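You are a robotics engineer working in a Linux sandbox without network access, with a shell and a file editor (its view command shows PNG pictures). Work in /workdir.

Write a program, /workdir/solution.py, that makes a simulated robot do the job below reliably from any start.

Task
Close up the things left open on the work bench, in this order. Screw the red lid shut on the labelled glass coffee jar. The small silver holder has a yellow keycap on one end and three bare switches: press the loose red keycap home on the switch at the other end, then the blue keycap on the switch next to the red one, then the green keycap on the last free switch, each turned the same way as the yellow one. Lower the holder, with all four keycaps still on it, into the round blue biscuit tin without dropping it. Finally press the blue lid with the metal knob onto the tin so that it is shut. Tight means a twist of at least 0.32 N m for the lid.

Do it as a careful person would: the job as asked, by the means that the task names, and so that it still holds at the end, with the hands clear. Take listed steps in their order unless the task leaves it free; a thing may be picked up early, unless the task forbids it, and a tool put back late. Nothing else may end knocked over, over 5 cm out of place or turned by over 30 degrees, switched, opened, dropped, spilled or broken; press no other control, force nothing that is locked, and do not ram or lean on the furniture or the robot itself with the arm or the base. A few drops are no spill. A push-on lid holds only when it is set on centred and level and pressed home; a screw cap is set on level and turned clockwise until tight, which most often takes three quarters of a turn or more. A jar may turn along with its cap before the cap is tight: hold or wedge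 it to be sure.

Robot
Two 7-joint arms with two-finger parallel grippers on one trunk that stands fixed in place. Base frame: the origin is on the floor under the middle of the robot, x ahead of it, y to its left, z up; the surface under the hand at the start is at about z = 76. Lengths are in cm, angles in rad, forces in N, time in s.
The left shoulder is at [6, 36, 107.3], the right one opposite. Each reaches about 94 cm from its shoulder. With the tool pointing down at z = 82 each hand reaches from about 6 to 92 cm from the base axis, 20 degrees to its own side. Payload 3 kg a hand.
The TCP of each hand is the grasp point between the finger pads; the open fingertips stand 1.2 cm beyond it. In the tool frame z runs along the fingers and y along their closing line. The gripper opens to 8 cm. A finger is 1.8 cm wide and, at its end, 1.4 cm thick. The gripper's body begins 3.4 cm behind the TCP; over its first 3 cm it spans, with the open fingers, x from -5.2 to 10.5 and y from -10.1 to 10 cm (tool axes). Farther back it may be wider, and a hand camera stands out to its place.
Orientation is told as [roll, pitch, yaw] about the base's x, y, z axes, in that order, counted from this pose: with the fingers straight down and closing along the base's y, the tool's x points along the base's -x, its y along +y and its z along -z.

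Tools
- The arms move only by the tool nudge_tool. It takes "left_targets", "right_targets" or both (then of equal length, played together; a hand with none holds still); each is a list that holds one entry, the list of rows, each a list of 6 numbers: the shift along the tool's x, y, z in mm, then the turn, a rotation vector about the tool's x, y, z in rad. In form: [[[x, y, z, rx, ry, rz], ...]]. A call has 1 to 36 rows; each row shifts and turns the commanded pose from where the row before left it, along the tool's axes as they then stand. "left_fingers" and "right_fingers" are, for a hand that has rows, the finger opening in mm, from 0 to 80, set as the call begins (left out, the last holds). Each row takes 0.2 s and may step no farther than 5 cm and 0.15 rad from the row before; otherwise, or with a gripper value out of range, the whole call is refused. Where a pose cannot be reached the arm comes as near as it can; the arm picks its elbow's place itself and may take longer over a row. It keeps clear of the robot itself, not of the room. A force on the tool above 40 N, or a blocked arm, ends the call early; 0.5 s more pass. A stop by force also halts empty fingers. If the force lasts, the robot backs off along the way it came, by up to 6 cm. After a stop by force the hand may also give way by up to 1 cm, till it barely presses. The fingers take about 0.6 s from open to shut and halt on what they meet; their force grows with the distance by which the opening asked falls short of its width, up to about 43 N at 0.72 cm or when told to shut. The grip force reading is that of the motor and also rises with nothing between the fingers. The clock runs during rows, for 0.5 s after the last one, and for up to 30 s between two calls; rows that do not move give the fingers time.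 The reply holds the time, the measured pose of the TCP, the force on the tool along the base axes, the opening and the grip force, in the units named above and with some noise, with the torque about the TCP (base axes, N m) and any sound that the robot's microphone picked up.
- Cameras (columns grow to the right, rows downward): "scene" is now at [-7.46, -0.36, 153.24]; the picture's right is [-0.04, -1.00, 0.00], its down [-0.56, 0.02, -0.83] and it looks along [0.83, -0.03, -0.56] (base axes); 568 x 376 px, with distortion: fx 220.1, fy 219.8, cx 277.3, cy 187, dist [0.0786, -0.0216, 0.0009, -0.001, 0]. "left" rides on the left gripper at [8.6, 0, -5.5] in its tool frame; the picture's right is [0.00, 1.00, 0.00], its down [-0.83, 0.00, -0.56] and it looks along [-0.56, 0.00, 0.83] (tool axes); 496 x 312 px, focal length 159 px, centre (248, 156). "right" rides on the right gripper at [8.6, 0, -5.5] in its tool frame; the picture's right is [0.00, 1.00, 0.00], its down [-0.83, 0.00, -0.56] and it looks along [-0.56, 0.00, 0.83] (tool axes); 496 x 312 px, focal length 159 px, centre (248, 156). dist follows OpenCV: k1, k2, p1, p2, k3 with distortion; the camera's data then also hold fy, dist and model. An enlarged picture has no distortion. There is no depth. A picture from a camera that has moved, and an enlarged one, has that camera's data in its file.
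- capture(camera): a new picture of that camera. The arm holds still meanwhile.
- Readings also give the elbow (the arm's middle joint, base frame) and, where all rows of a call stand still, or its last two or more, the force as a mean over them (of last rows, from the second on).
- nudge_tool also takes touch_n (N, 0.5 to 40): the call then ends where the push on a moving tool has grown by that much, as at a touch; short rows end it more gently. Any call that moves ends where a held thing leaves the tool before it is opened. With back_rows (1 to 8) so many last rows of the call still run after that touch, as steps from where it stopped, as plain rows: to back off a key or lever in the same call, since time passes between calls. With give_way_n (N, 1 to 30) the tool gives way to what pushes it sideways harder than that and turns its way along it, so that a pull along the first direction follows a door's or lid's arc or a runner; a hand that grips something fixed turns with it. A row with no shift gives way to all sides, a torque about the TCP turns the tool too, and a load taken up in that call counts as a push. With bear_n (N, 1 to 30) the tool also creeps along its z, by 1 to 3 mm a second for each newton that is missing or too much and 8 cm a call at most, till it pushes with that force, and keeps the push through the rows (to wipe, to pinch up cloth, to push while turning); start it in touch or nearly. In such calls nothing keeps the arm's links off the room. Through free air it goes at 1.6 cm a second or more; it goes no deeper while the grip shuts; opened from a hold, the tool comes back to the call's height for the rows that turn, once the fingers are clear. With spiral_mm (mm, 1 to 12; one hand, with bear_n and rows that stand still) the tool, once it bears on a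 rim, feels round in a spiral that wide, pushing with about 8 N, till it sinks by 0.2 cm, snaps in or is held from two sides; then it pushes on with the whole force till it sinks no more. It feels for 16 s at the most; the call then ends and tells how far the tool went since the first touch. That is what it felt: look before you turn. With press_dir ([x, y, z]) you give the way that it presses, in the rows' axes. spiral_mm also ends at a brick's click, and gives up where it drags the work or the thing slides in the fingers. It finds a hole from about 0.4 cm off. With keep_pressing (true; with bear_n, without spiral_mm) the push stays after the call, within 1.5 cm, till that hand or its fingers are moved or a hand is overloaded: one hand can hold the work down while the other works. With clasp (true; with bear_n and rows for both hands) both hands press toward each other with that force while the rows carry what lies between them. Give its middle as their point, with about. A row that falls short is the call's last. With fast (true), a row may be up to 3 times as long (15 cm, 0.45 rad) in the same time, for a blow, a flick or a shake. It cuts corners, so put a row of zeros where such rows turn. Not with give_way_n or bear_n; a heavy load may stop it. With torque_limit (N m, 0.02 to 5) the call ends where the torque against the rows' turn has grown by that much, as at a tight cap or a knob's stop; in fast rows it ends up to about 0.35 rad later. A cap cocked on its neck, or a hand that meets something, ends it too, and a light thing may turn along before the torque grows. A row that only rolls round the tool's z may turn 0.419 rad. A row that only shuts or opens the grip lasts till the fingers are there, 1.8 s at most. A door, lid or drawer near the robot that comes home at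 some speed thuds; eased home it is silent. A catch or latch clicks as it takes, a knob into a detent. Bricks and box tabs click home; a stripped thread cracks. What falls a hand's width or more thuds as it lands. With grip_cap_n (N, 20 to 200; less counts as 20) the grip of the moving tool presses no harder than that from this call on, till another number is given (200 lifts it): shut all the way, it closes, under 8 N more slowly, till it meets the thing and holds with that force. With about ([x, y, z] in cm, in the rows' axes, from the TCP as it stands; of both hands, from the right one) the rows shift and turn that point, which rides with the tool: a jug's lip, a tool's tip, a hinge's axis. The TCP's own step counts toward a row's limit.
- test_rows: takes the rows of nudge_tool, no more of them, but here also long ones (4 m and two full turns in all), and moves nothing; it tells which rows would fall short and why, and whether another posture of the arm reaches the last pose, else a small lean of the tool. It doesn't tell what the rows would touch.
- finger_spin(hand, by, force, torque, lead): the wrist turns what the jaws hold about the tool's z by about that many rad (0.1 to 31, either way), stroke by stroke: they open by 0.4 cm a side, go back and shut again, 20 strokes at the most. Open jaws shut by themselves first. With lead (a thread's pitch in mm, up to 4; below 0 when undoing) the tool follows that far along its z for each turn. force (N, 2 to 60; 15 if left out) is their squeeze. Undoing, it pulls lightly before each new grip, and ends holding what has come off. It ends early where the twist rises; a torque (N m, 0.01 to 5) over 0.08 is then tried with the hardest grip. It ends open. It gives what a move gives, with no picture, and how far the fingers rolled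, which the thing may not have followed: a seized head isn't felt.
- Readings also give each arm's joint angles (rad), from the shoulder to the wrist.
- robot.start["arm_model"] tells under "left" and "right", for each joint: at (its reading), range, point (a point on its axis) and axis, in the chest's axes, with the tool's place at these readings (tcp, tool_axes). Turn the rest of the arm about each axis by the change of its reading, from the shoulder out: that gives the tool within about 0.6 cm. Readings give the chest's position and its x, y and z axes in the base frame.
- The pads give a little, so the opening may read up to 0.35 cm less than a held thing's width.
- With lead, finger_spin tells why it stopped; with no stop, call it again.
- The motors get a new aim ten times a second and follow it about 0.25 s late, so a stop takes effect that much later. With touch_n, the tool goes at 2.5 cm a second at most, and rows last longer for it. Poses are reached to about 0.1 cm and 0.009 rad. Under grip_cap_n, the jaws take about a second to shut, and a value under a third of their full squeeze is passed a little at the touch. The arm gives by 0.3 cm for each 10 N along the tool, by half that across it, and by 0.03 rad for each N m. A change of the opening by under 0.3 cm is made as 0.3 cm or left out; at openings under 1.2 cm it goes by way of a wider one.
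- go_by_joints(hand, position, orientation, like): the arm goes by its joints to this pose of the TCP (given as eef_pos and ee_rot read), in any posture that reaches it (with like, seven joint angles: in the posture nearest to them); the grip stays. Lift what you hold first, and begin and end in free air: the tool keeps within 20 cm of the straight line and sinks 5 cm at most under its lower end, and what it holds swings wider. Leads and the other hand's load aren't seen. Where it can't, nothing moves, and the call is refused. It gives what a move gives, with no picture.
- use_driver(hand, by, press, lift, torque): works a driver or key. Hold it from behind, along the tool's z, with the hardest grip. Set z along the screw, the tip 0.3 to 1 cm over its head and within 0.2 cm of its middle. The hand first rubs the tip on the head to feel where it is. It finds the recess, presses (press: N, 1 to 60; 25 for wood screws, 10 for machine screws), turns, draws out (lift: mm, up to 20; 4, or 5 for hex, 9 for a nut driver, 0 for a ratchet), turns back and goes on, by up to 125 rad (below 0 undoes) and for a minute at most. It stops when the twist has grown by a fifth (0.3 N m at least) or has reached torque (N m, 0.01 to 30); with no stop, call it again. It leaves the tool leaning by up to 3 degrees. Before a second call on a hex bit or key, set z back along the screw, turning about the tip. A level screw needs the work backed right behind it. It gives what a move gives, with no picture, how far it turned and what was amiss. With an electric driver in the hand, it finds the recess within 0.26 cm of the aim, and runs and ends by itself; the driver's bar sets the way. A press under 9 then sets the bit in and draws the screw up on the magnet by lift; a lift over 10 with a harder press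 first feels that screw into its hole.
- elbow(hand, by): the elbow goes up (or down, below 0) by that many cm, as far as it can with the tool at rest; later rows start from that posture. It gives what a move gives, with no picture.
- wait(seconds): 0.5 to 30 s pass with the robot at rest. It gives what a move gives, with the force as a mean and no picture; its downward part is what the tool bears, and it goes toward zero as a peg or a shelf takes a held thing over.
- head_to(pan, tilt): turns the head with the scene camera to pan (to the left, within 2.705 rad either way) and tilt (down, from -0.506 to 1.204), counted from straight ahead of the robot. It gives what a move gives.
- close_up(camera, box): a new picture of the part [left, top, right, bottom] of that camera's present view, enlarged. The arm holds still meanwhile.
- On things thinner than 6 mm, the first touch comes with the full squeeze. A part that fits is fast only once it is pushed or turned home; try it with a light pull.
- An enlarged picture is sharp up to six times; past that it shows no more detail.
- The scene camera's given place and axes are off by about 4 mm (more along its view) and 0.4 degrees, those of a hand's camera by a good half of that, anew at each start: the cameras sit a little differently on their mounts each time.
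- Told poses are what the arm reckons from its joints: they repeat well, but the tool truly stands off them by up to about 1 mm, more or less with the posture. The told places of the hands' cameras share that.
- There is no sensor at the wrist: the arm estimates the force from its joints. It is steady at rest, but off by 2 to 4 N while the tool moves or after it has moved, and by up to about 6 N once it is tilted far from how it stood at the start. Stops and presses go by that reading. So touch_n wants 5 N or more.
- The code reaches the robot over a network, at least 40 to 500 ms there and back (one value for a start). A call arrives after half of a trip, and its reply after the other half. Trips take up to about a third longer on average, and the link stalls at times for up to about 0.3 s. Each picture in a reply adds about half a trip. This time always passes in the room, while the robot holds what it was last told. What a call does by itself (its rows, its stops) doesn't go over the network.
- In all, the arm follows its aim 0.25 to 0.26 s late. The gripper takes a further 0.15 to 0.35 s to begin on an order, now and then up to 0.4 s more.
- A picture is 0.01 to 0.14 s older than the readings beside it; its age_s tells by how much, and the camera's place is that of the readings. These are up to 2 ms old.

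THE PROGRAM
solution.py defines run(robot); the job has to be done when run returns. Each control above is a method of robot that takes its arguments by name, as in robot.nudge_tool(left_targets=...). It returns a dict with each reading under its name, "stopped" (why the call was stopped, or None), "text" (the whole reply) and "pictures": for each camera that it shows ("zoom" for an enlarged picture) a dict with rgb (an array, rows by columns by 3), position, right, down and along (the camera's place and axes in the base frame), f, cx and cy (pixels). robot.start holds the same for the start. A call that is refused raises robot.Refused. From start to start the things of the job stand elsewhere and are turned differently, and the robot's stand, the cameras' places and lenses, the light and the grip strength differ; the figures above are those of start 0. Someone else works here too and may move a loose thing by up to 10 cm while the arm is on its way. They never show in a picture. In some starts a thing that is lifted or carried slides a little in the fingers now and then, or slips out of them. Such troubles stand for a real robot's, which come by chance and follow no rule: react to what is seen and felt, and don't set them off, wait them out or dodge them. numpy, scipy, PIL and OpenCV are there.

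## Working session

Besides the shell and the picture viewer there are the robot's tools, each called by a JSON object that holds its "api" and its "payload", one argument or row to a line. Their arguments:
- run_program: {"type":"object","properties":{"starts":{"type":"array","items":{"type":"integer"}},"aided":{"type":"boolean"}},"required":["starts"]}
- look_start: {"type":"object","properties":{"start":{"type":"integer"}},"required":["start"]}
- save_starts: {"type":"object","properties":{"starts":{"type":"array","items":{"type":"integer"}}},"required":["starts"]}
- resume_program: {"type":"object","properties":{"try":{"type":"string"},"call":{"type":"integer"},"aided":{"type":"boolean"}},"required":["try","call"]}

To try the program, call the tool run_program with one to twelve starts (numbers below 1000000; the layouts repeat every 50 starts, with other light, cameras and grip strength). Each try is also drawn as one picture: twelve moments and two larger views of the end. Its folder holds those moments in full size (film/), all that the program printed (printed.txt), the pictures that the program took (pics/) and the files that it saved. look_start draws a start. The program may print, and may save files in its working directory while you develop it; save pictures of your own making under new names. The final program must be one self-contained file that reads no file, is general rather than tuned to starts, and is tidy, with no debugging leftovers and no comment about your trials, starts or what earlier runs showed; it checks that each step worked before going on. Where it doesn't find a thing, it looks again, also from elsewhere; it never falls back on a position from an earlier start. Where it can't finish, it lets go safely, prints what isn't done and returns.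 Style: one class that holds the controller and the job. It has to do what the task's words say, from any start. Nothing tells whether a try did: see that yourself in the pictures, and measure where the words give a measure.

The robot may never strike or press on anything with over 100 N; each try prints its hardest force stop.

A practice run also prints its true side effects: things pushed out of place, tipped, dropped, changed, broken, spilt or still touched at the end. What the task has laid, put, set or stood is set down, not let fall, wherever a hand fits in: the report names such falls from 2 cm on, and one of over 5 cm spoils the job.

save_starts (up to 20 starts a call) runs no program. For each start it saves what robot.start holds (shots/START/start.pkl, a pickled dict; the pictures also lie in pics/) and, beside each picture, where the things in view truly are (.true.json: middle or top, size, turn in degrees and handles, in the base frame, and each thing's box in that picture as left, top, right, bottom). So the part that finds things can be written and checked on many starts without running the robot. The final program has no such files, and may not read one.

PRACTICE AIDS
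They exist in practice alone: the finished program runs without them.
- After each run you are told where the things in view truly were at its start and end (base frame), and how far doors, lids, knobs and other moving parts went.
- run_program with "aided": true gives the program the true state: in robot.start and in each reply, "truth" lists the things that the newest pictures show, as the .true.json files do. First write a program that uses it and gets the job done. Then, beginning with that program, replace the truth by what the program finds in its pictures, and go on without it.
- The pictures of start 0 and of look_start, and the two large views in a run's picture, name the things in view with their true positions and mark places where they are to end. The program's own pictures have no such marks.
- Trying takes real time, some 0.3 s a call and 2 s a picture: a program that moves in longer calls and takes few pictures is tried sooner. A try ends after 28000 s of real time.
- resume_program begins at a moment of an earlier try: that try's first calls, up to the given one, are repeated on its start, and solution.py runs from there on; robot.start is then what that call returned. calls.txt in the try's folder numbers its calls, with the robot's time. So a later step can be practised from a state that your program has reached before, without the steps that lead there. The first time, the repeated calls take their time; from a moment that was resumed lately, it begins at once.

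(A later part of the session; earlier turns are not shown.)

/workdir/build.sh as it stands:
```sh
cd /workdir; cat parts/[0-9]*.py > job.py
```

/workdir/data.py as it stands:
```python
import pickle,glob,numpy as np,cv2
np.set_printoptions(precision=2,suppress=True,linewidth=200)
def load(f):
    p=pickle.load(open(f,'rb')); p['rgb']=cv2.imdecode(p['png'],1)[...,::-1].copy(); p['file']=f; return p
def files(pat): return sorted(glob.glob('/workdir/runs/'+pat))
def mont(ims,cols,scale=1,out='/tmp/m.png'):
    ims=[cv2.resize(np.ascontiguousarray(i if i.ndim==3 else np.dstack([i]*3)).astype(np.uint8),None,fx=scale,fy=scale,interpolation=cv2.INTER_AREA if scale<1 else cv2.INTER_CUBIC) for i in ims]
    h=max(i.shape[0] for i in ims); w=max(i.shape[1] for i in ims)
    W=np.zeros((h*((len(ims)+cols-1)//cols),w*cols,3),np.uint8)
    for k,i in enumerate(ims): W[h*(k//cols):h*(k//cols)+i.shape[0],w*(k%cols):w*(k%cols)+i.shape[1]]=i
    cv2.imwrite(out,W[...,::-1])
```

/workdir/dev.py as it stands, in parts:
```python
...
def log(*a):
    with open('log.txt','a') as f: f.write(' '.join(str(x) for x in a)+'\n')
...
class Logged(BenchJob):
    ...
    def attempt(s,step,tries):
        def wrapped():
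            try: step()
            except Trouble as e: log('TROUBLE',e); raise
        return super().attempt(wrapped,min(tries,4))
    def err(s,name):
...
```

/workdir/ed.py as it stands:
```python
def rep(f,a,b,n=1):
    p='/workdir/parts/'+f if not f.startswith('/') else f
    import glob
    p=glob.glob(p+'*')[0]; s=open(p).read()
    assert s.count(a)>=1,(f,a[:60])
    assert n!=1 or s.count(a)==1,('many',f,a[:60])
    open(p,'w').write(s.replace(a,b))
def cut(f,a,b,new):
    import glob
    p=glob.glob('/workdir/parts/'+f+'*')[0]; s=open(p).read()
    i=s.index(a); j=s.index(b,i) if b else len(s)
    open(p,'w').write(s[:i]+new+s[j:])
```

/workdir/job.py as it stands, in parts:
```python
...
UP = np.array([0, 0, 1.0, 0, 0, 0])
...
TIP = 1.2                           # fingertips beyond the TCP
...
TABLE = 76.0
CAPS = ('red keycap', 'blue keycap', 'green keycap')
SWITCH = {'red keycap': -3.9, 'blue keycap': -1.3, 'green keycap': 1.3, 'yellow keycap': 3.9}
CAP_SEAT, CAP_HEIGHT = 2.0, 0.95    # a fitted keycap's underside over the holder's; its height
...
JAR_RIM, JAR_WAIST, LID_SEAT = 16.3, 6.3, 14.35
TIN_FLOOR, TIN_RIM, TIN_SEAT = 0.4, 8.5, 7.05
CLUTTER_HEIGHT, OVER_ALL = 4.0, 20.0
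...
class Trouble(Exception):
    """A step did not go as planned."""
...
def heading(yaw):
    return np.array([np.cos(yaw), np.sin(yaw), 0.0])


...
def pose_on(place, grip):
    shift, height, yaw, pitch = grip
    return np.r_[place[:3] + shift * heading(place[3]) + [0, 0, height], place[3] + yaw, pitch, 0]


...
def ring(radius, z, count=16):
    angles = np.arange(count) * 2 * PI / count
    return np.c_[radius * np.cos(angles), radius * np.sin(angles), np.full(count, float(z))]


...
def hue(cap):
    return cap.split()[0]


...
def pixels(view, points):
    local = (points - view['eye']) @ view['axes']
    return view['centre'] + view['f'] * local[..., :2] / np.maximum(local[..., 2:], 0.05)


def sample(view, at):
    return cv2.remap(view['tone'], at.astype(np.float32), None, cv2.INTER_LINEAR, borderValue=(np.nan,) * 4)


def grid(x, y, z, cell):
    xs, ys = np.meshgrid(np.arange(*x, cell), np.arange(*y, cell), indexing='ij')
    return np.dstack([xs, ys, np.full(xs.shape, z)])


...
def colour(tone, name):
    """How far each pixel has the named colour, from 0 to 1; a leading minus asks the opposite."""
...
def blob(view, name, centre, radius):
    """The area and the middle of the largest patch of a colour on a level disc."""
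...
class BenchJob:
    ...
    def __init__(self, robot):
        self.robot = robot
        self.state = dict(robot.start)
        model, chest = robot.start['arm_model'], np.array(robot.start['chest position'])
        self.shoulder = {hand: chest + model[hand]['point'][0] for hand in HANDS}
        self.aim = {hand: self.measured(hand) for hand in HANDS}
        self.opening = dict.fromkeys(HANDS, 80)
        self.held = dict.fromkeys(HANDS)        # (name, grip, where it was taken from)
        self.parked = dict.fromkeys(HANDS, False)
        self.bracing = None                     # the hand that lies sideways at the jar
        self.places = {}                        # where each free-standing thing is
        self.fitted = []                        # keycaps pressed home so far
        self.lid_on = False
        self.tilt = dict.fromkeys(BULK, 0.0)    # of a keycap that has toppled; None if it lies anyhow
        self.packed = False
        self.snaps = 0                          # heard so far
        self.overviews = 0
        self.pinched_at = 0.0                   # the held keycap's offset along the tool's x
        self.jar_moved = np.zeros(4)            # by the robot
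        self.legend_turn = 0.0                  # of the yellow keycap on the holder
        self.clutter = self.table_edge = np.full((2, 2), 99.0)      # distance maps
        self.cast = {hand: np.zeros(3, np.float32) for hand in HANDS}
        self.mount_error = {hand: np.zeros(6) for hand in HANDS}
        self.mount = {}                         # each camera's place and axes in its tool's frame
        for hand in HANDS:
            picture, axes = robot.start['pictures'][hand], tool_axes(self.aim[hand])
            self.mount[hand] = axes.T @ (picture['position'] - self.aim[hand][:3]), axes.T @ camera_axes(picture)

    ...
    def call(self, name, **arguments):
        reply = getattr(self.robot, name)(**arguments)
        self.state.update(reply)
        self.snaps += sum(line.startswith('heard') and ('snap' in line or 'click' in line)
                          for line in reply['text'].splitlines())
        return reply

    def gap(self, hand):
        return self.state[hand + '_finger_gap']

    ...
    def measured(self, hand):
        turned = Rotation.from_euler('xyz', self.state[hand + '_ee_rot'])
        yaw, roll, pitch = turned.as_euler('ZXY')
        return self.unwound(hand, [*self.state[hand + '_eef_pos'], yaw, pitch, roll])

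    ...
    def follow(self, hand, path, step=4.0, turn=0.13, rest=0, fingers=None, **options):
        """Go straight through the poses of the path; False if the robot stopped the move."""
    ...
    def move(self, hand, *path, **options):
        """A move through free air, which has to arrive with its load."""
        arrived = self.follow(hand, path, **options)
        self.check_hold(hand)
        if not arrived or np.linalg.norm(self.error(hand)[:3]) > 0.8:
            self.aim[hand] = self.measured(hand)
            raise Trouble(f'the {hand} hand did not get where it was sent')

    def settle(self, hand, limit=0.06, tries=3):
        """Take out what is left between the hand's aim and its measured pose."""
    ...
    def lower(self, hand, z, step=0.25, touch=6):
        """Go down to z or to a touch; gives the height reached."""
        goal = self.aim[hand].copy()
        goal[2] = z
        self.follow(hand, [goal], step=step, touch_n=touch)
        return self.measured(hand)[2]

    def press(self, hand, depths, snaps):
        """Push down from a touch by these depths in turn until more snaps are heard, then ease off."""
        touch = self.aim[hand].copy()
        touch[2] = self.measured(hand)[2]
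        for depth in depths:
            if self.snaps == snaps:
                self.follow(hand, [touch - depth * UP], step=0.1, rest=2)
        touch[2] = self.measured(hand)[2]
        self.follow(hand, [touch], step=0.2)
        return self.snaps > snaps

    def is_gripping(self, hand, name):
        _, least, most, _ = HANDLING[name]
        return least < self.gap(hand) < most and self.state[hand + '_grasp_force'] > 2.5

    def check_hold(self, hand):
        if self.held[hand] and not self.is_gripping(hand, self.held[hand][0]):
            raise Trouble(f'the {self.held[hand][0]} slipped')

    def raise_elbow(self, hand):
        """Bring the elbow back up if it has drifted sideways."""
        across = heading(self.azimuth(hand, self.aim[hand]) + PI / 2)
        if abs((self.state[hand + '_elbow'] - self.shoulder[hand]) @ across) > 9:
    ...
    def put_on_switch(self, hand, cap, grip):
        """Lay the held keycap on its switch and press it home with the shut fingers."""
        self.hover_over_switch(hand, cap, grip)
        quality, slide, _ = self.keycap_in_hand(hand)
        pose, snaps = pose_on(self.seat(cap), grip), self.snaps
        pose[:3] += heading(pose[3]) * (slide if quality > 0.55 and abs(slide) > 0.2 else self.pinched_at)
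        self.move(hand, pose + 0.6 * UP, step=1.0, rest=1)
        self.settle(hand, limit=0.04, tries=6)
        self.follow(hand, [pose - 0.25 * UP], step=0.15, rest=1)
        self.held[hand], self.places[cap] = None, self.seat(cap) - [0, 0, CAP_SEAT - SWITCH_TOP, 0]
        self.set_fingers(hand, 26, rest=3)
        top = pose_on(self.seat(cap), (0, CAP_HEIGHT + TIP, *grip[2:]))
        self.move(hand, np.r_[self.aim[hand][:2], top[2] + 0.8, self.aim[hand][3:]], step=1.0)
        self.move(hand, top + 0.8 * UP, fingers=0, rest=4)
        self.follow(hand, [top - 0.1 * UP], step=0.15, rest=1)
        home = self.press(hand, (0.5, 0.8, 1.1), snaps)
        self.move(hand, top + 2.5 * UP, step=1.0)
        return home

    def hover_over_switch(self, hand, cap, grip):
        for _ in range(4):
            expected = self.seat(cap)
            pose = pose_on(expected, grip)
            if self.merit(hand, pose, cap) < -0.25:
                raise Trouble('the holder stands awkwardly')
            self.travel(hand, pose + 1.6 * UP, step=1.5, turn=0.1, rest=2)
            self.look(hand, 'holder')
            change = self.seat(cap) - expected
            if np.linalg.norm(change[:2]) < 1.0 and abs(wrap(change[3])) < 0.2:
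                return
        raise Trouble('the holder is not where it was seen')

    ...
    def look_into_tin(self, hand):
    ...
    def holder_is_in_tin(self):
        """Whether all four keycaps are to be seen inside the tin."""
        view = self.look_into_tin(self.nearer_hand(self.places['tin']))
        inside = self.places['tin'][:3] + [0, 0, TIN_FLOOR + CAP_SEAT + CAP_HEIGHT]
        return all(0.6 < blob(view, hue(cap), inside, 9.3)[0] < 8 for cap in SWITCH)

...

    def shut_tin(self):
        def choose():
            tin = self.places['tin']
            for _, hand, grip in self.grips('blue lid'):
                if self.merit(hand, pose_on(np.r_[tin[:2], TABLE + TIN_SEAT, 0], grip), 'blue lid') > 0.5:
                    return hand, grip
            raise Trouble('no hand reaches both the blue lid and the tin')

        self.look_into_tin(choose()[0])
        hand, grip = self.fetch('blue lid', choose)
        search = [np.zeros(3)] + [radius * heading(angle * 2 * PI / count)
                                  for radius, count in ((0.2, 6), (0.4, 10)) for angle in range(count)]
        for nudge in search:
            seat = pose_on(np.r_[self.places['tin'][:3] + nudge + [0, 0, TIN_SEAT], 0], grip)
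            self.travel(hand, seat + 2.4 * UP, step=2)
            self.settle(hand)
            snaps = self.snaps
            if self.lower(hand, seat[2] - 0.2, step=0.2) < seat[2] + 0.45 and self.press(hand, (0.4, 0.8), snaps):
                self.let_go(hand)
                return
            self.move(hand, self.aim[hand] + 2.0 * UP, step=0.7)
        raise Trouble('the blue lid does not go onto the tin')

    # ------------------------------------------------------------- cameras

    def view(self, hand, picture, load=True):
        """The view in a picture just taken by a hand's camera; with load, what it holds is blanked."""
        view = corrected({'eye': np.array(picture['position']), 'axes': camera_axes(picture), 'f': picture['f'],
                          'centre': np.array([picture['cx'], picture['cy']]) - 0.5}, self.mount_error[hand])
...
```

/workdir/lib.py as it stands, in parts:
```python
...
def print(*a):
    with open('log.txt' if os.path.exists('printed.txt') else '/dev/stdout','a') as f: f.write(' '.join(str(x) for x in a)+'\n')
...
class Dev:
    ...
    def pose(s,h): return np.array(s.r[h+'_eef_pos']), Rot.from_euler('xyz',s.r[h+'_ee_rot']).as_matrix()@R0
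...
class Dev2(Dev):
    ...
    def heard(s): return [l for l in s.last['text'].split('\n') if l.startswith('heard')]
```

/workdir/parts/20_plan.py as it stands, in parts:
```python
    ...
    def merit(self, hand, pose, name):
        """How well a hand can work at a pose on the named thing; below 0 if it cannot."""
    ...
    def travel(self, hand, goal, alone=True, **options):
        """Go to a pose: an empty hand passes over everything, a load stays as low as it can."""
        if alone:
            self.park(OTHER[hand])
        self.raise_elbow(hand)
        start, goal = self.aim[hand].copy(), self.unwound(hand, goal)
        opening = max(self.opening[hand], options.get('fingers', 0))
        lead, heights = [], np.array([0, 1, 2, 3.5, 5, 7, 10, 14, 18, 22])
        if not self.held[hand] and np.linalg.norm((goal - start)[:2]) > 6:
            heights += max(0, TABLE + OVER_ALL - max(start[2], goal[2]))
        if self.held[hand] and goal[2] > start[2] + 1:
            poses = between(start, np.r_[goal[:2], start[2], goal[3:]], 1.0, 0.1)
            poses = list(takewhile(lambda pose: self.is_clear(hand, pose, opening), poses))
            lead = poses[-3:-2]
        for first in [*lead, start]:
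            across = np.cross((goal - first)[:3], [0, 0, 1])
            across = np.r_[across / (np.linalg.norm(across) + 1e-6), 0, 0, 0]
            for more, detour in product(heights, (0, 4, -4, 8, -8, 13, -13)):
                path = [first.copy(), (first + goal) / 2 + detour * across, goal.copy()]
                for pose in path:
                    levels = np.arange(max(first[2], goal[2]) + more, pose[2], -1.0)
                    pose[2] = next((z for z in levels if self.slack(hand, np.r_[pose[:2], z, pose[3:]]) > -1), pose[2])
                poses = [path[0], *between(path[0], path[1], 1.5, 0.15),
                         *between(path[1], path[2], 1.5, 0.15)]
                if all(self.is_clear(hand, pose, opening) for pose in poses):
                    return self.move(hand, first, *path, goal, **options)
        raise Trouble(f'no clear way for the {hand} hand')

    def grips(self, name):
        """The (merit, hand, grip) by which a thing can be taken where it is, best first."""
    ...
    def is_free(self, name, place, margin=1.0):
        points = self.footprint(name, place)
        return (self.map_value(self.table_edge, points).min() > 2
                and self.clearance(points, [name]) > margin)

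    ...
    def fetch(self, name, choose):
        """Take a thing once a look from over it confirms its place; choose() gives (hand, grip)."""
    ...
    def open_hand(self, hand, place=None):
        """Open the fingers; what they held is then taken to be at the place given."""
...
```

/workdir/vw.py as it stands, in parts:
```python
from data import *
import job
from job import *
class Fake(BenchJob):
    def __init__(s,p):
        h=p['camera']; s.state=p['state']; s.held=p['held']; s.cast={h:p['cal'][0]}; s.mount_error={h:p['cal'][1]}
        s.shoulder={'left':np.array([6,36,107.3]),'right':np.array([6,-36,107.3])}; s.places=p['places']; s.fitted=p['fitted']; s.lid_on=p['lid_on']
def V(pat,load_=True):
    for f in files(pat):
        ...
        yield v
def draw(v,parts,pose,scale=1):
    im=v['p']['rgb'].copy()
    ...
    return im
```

```bash
cd /workdir; awk '/^37[0-9] |^38[0-9] |^39[0-9] |^40[0-3] /' runs/039_start20016/log.txt | sed 's/  */ /g;s/<_run_code//' | cut -c1-230 | tail -22; grep -h "out of reach" runs/03[789]*/log.txt | grep -v raise_elbow | sed 's/  */ /g' | cut -c1-220 | head -20; python3 -c "
from data import *
mont([load(f)['rgb'] for f in files('039_start52/p293*')+files('039_start900025/p289*')],2,1.2)"
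```

```text
382 765.5 r lower<take<fetch [71.02 8.01 78.5 -1.2 0.26 0. ] F [0.4, 0.0, 0.1] Tz 0.15 g 5.81 0.0 
383 767.7 r take<fetch<pack_holder [70.96 8.04 85.48 -1.2 0.26 0. ] F [1.0, 0.4, -0.4] Tz 0.05 g 5.81 0.1 
384 close_up right holder
385 770.3 r travel<fetch<pack_holder [70.96 8.05 85.47 -1.2 0.26 0. ] F [1.0, 0.3, -0.4] Tz 0.04 g 5.81 0.0 
386 close_up right holder
387 772.1 r take<fetch<pack_holder [70.96 8.05 85.47 -1.2 0.26 0. ] F [0.9, 0.4, -0.4] Tz 0.05 g 5.81 0.1 
388 776.1 r lower<take<fetch [71.02 8.05 78.55 -1.2 0.26 0. ] F [0.5, -0.1, 0.5] Tz 0.05 g 5.81 0.1 
389 778.2 r take<fetch<pack_holder [70.94 8.06 85.53 -1.2 0.26 0. ] F [0.1, 0.3, 0.5] Tz 0.12 g 5.81 0.0 
390 close_up right holder
391 780.8 r travel<fetch<pack_holder [70.96 8.06 85.53 -1.2 0.26 0. ] F [0.2, 0.3, 0.5] Tz 0.11 g 5.81 0.0 
392 close_up right holder
393 782.8 r take<fetch<pack_holder [70.96 8.07 85.53 -1.2 0.26 0. ] F [0.2, 0.3, 0.4] Tz 0.11 g 5.81 0.1 
394 786.7 r lower<take<fetch [71.02 8.09 78.6 -1.2 0.26 0. ] F [0.7, -0.6, -0.2] Tz 0.18 g 5.81 0.1 
395 788.9 r take<fetch<pack_holder [71.01 8.08 85.62 -1.2 0.26 0. ] F [0.2, 0.6, -0.3] Tz 0.15 g 5.81 0.1 
396 close_up right holder
397 791.4 r travel<fetch<pack_holder [71.01 8.09 85.61 -1.2 0.26 0. ] F [0.3, 0.6, -0.3] Tz 0.14 g 5.81 0.1 
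398 close_up right holder
399 793.4 r take<fetch<pack_holder [71.01 8.09 85.61 -1.2 0.26 0. ] F [0.3, 0.5, -0.3] Tz 0.15 g 5.81 0.1 
400 797.3 r lower<take<fetch [70.99 8.05 78.7 -1.2 0.26 0. ] F [1.6, -0.4, -0.1] Tz 0.11 g 5.81 0.0 
401 799.5 r take<fetch<pack_holder [70.98 8.07 85.71 -1.2 0.26 0. ] F [1.0, 0.1, 0.3] Tz 0.09 g 5.81 0.1 
402 close_up right holder
403 802.0 r travel<fetch<pack_holder [70.98 8.08 85.7 -1.2 0.26 0. ] F [1.0, 0.2, 0.2] Tz 0.1 g 5.81 0.0 
```

View /tmp/m.png

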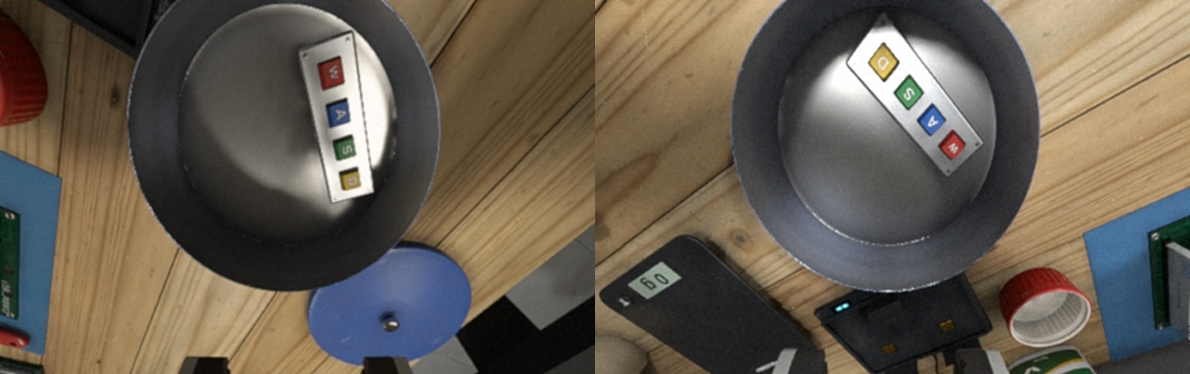

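```bash
cd /workdir; cat > ev13.py <<'E'
from vw import *
def blob2(view,name,centre,radius,least):
    plane = grid((-radius, radius), (-radius, radius), 0, 0.1)
    found = (colour(sample(view, pixels(view, plane + centre)), name) > least) & (np.linalg.norm(plane, axis=2) < radius)
    labels, count = ndimage.label(found)
    return 0.01*np.bincount(labels.ravel())[1:].max() if count else 0
R=[]
for f in files('03[6789]*/p*_z_tin.pkl'):
  for v in V(f.split('runs/')[1]):
    s=v['s']
    if 'holder_is_in_tin' not in v['p']['chain']: continue
    inside=s.places['tin'][:3]+[0,0,3.35]
    R.append([[blob2(v,hue(c),inside,r,l) for c in SWITCH] for l,r in ((.5,9.3),(.2,9.3),(.2,8.6))])
R=np.array(R); full=R[:,0,0]>1
print(full.sum(),len(R))
for k in range(3): print('full min',R[full,k].min(0),'max',R[full,k].max(0),'empty max',R[~full,k].max(0))
E
python3 ev13.py
```

```text
44 88
full min [2.02 2.1  1.26 0.55] max [3.53 3.3  2.95 2.56] empty max [0.   0.05 0.   0.  ]
full min [2.66 2.6  1.83 0.94] max [ 4.38 27.57  3.58  2.86] empty max [ 0.04 26.72  0.01  0.  ]
full min [2.66 2.6  1.83 0.94] max [ 4.38 14.    3.58  2.86] empty max [ 0.02 12.42  0.    0.  ]
```

```bash
cd /workdir; cat > /tmp/e.py <<'E'
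import sys; sys.path.insert(0,'/workdir')
from ed import *
rep('50',"all(0.6 < blob(","all(0.2 < blob(")
rep('10',"""        self.snaps += sum(line.startswith('heard') and ('snap' in line or 'click' in line)
                          for line in reply['text'].splitlines())
""","""        heard = ' '.join(line for line in reply['text'].splitlines() if line.startswith('heard'))
        self.snaps += heard.count('snap') + heard.count('click') - heard.count('pop')
""")
rep('10',"self.snaps = 0                          # heard so far","self.snaps = 0                          # push fits heard to go home, less those heard to pop out")
cut('10',"    def press(self","    def is_gripping",'''    def press_home(self, hand, top, snaps):
        """Press with the shut fingers, which touch at the pose top; True once more snaps are heard."""
        self.move(hand, np.r_[self.aim[hand][:2], top[2] + 0.8, self.aim[hand][3:]], step=1.0)
        self.move(hand, top + 0.8 * UP, fingers=0, rest=4)
        self.follow(hand, [top - 0.1 * UP], step=0.15, rest=1)
        touch = np.r_[top[:2], self.measured(hand)[2], top[3:]]
        for depth in (0.5, 0.8, 1.1):
            self.follow(hand, [touch - depth * UP], step=0.1, rest=2)
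            if self.snaps > snaps:
                break
        self.move(hand, self.aim[hand] + 3.0 * UP, step=0.8)
        return self.snaps > snaps

''')
cut('40',"        top = pose_on(self.seat(cap), (0, CAP_HEIGHT","    def hover_over_switch","""        return self.press_home(hand, pose_on(self.seat(cap), (0, CAP_HEIGHT + TIP, *grip[2:])), snaps)

""")
rep('20',"""                    return self.move(hand, first, *path, goal, **options)
""","""                    self.move(hand, first, *path, goal, **options)
                    return self.settle(hand, limit=0.2, tries=2)
""")
cut('50',"    def shut_tin",None,'''    def shut_tin(self):
        def choose():
            tin = self.places['tin']
            for _, hand, grip in self.grips('blue lid'):
                if self.merit(hand, pose_on(np.r_[tin[:2], TABLE + TIN_SEAT, 0], grip), 'blue lid') > 0.5:
                    return hand, grip
            raise Trouble('no hand reaches both the blue lid and the tin')

        self.look_into_tin(choose()[0])
        hand, grip = self.fetch('blue lid', choose)
        for nudge in (np.zeros(3), *ring(0.25, 0, 6)):
            place = np.r_[self.places['tin'][:3] + nudge + [0, 0, TIN_SEAT], 0]
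            seat, snaps = pose_on(place, grip), self.snaps
            self.travel(hand, seat + 2.4 * UP, step=2)
            self.settle(hand)
            reached = self.lower(hand, seat[2] - 0.2, step=0.2)
            self.check_hold(hand)
            if reached < seat[2] + 0.45:
                self.follow(hand, [np.r_[seat[:2], reached - 0.4, seat[3:]]], step=0.1, rest=2)
                if self.snaps > snaps:
                    self.open_hand(hand, place)
                    if self.press_home(hand, pose_on(place, (0, KNOB_TOP + TIP, *grip[2:])), snaps):
                        return
                    raise Trouble('the blue lid does not hold')
            self.move(hand, self.aim[hand] + 2.0 * UP, step=0.7)
        raise Trouble('the blue lid does not go onto the tin')

''')
rep('00',"TIN_FLOOR, TIN_RIM, TIN_SEAT = 0.4, 8.5, 7.05","TIN_FLOOR, TIN_RIM, TIN_SEAT, KNOB_TOP = 0.4, 8.5, 7.05, 3.35")
E
python3 /tmp/e.py; sh build.sh; grep -h "press<shut_tin\|lower<shut_tin" runs/03[679]*/log.txt | sed 's/  */ /g' | awk '{print $4,$7,$8,$9,$10,$11,$12,$13,$14,$15, ($0~/snap/?"SNAP":""), ($0~/pop/?"POP":"")}' | cut -c1-120 | head -50; grep -h "heard" runs/03*/log.txt | grep -o "heard: [^']*" | sort | uniq -c
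```

```text
lower<shut_tin<_run_code -17.37 86.37 -0. -0. -0. ] F [-2.3, -0.9,  
press<shut_tin<_run_code -17.35 86.36 -0. -0.01 -0. ] F [-3.1, -1.5,  
press<shut_tin<_run_code -17.35 86.27 -0. -0.01 -0. ] F [-5.7, -2.3, SNAP 
press<shut_tin<_run_code -17.35 86.28 -0. -0. -0. ] F [-0.2, -0.6,  
lower<shut_tin<_run_code -27.02 86.35 -0. -0.01 -0. ] F [-0.5, 1.1,  
press<shut_tin<_run_code -27.01 86.22 -0. -0.01 -0. ] F [-3.9, 2.1, SNAP 
press<shut_tin<_run_code -27.02 86.22 -0. -0. -0. ] F [-1.3, 2.5,  
lower<shut_tin<_run_code -17.18 86.34 -0. -0. 0. ] F [-1.4, 0.2,  
press<shut_tin<_run_code -17.19 86.26 -0. -0.01 0. ] F [-4.5, -0.9, SNAP 
press<shut_tin<_run_code -17.19 86.26 -0. -0.01 0. ] F [-1.1, 0.6,  
lower<shut_tin<_run_code -27.21 86.4 -0. -0.01 0. ] F [-0.5, 1.0,  
press<shut_tin<_run_code -27.22 86.3 -0. -0. 0. ] F [-3.3, 0.6, SNAP 
press<shut_tin<_run_code -27.22 86.3 -0. 0. 0. ] F [-0.1, 0.8,  
lower<shut_tin<_run_code -17.35 86.5 0. 0. 0. ] F [-0.1, -0.1,  
press<shut_tin<_run_code -17.37 86.37 0. 0. 0. ] F [-3.1, -1.5, SNAP 
press<shut_tin<_run_code -17.36 86.37 -0. 0. 0. ] F [0.5, -1.7,  
lower<shut_tin<_run_code -16.59 86.42 -0. -0. 0. ] F [-2.3, -0.1,  
press<shut_tin<_run_code -16.59 86.28 -0. -0. 0. ] F [-4.9, -1.5, SNAP 
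press<shut_tin<_run_code -16.59 86.28 -0. -0. 0. ] F [-0.9, -0.4,  
lower<shut_tin<_run_code -17.3 86.44 0. -0. -0. ] F [-0.5, 0.7,  
press<shut_tin<_run_code -17.29 86.33 0. -0. -0. ] F [-4.5, -1.5, SNAP 
press<shut_tin<_run_code -17.29 86.33 0. 0. -0. ] F [-2.1, -0.5,  
lower<shut_tin<_run_code -17.3 86.44 0. -0.01 -0. ] F [2.9, 1.3,  
press<shut_tin<_run_code -17.28 86.31 0. 0. 0. ] F [-0.5, 0.0, SNAP 
press<shut_tin<_run_code -17.28 86.31 0. 0. 0. ] F [4.8, 1.7,  
lower<shut_tin<_run_code -27.06 86.44 0. -0. 0. ] F [0.2, 2.0,  
press<shut_tin<_run_code -27.09 86.33 0. -0. 0. ] F [-2.7, 1.7, SNAP 
press<shut_tin<_run_code -27.09 86.33 0. -0. 0. ] F [0.1, 2.2,  
lower<shut_tin<_run_code -21.95 86.45 -0.01 -0.01 -0. ] F [2.2, -1.0,  
press<shut_tin<_run_code -21.92 86.4 -0. -0.01 0. ] F [-0.9, -3.8,  
press<shut_tin<_run_code -21.93 86.32 -0. -0.01 0. ] F [-4.4, -3.8, SNAP 
press<shut_tin<_run_code -21.93 86.32 -0.01 -0.01 0. ] F [1.0, -0.5,  
lower<shut_tin<_run_code -27.1 86.44 0. -0. -0. ] F [0.8, 2.1,  
press<shut_tin<_run_code -27.1 86.41 0. -0. -0. ] F [-0.7, 2.2,  
press<shut_tin<_run_code -27.11 86.33 0.01 -0. 0. ] F [-3.9, 3.5, SNAP 
press<shut_tin<_run_code -27.14 86.33 0. -0. -0. ] F [1.8, 4.6,  
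lower<shut_tin<_run_code -17.29 86.42 -0. -0. 0. ] F [0.1, -0.8,  
press<shut_tin<_run_code -17.31 86.28 -0. -0. 0. ] F [-2.7, -1.8, SNAP 
press<shut_tin<_run_code -17.31 86.29 -0. -0. 0. ] F [0.7, -0.7,  
lower<shut_tin<_run_code -27.21 86.46 -0. -0.01 0. ] F [-0.1, 0.0,  
press<shut_tin<_run_code -27.19 86.38 -0. 0. 0. ] F [-3.9, 0.2, SNAP 
press<shut_tin<_run_code -27.19 86.38 -0. 0. 0. ] F [-0.1, 2.5,  
lower<shut_tin<_run_code -21.52 86.42 0. 0. 0. ] F [-1.2, -0.1,  
press<shut_tin<_run_code -21.51 86.39 -0. 0. 0. ] F [-0.6, 0.3,  
press<shut_tin<_run_code -21.52 86.27 -0. -0. 0. ] F [-6.6, -0.7, SNAP 
press<shut_tin<_run_code -21.52 86.27 0. 0. 0. ] F [-0.4, 0.4,  
lower<shut_tin<_run_code -22.22 86.45 0. -0. 0. ] F [-0.4, 0.5,  
press<shut_tin<_run_code -22.23 86.35 -0. -0. -0. ] F [-2.4, -1.1, SNAP 
press<shut_tin<_run_code -22.23 86.35 -0. -0. -0. ] F [0.2, -1.7,  
lower<shut_tin<_run_code -16.57 86.47 -0. -0.01 -0.01] F [1.5, -0.4, 1.1]  
      2 heard: pop
    224 heard: snap
```

```bash
cd /workdir; cat > /tmp/e.py <<'E'
import sys; sys.path.insert(0,'/workdir')
from ed import *
cut('10',"    def press_home(self","    def is_gripping",'''    def press(self, hand, depths, snaps):
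        """Push down from a touch, deeper and deeper until more snaps are heard; end with a light push."""
        touch = self.aim[hand].copy()
        touch[2] = self.measured(hand)[2]
        for depth in depths:
            self.follow(hand, [touch - depth * UP], step=0.1, rest=2)
            if self.snaps > snaps:
                break
        touch[2] = self.measured(hand)[2] - 0.15
        self.follow(hand, [touch], step=0.2)
        return self.snaps > snaps

    def press_home(self, hand, top, snaps):
        """Press on a thing just let go of with the shut fingers, which touch it at the pose top."""
        self.move(hand, np.r_[self.aim[hand][:2], top[2] + 0.8, self.aim[hand][3:]], step=1.0)
        self.move(hand, top + 0.8 * UP, fingers=0, rest=4)
        self.follow(hand, [top - 0.1 * UP], step=0.15, rest=1)
        self.press(hand, (0.5, 0.8, 1.1), snaps)
        self.move(hand, top + 2.5 * UP, step=1.0)
        return self.snaps > snaps

''')
cut('50',"            if reached < seat[2] + 0.45:","            self.move(hand, self.aim[hand] + 2.0",'''            if reached < seat[2] + 0.45 and self.press(hand, (0.4, 0.8), snaps):
                self.open_hand(hand, place)
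                if not self.press_home(hand, pose_on(place, (0, KNOB_TOP + TIP, *grip[2:])), snaps):
                    raise Trouble('the blue lid does not hold')
                return
''')
E
python3 /tmp/e.py; sh build.sh; cat lab3.py; cat build.sh
```

```text
import dev
from dev import *
class Lab(Logged):
    """drop each cap somewhere awkward, then fit it"""
    def spoil(s,cap,rng,mode):
        s.inspect(cap)
        def choose():
            return [o for o in s.grips(cap)][0][1:]
        hand,grip=s.fetch(cap,choose); place=s.held[hand][2]; H=s.places['holder']
        if mode==0:
            c=place[:3]+[0,0,0]
        else:
            c=H[:3]+heading(H[3])*(SWITCH[cap]+rng.uniform(-1,1))+heading(H[3]+PI/2)*rng.uniform(-1,1)*(1 if mode==1 else 2.5)+[0,0,1.2]
        az=s.azimuth(hand,c)
        pose=np.r_[c+[0,0,4.2],az+PI+rng.uniform(-.6,.6)*0-SIDE[hand]*0+SIDE[hand]*rng.uniform(0,1),0,0]
        s.travel(hand,pose); pose[4]=rng.uniform(.7,1.0) if mode==0 else rng.uniform(0,.8); s.move(hand,pose)
        s.let_go(hand,place); log('SPOILT',mode); s.recover(); s.look_around()
    def run(s):
        rng=np.random.default_rng(int(abs(s.aim['right'][0])*1000))
        s.survey()
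        for k,cap in enumerate(CAPS):
            try:
                s.arrange_holder(); s.spoil(cap,rng,(k+rng.integers(3))%3)
            except Trouble as e: log('LABTROUBLE',e); s.recover(); s.look_around()
            if not s.attempt(lambda:s.fit_keycap(cap),4): print('not done',cap); break
        s.finish()
cd /workdir; cat parts/[0-9]*.py > job.py
```

```bash
cd /workdir; cat > /tmp/e.py <<'E'
import sys; sys.path.insert(0,'/workdir')
from ed import *
rep('20',"if self.held[hand] and goal[2] > start[2] + 1:","if self.held[hand] and self.held[hand][0] in CAPS and goal[2] > start[2] + 1:")
E
python3 /tmp/e.py; sh build.sh; cat > lab4.py <<'E'
import dev
from dev import *
class Moves(Logged):
    """makes the program's belief wrong, as if things had been moved"""
    def __init__(s,robot):
        super().__init__(robot); s.rng=np.random.default_rng(int(abs(s.aim['right'][0])*1000)); s.done=set(); s.on=False
    def shift(s,key,name,p=.45):
        if not s.on or (key,name) in s.done: return
        s.done.add((key,name))
        if s.rng.random()>p: return
        for _ in range(200):
            pl=s.places[name].copy(); pl[:3]+=s.rng.choice([1.5,2.5,4,7,10])*heading(s.rng.uniform(0,7))
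            if name in CAPS+('holder',): pl[3]+=s.rng.uniform(-.4,.4)
            if s.is_free(name,pl,.5): break
        else: return
        log('FAKE MOVE',key,name,pl-s.places[name]); s.places[name]=pl
    def survey(s): super().survey(); s.on=True
    def fetch(s,name,choose): s.shift('fetch',name); return super().fetch(name,choose)
    def look_into_jar(s,hand):
        if s.held[hand]: s.shift('into','jar')
        return super().look_into_jar(hand)
    def hover_over_switch(s,hand,cap,grip): s.shift(cap,'holder',.25); return super().hover_over_switch(hand,cap,grip)
    def best_packing(s,hand): s.shift('pack','tin'); return super().best_packing(hand)
    def travel(s,hand,goal,**k):
        return super().travel(hand,goal,**k)
class Slips(Logged):
    """lets go of things in the middle of a carry"""
    def __init__(s,robot):
        super().__init__(robot); s.rng=np.random.default_rng(int(abs(s.aim['right'][0])*1000)); s.done=set()
    def move(s,hand,*path,**k):
        h=s.held[hand]
        if h and h[0] not in s.done and h[0] not in CAPS and len(path)>2:
            s.done.add(h[0]); pose=s.aim[hand].copy(); up=s.rng.choice([1,3,6,10]) if h[0]!='jar' else .6
            pose[2]+=up; d=path[-1][:2]-pose[:2]; pose[:2]+=d/np.linalg.norm(d)*s.rng.uniform(0,2)
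            s.follow(hand,[pose]); log('FAKE SLIP',h[0],up)
            s.follow(hand,[],fingers=min(80,10*s.gap(hand)+8),rest=3); s.follow(hand,[],fingers=0,rest=4) if up>4 else None
        return super().move(hand,*path,**k)
E
cat > solution.py <<'E'
import sys; sys.path.insert(0,'/workdir')
import lab4
def run(robot): lab4.Moves(robot).run()
E
sed -i 's/min(tries,4)/min(tries,6)/' dev.py
```

```text
(no output)
```

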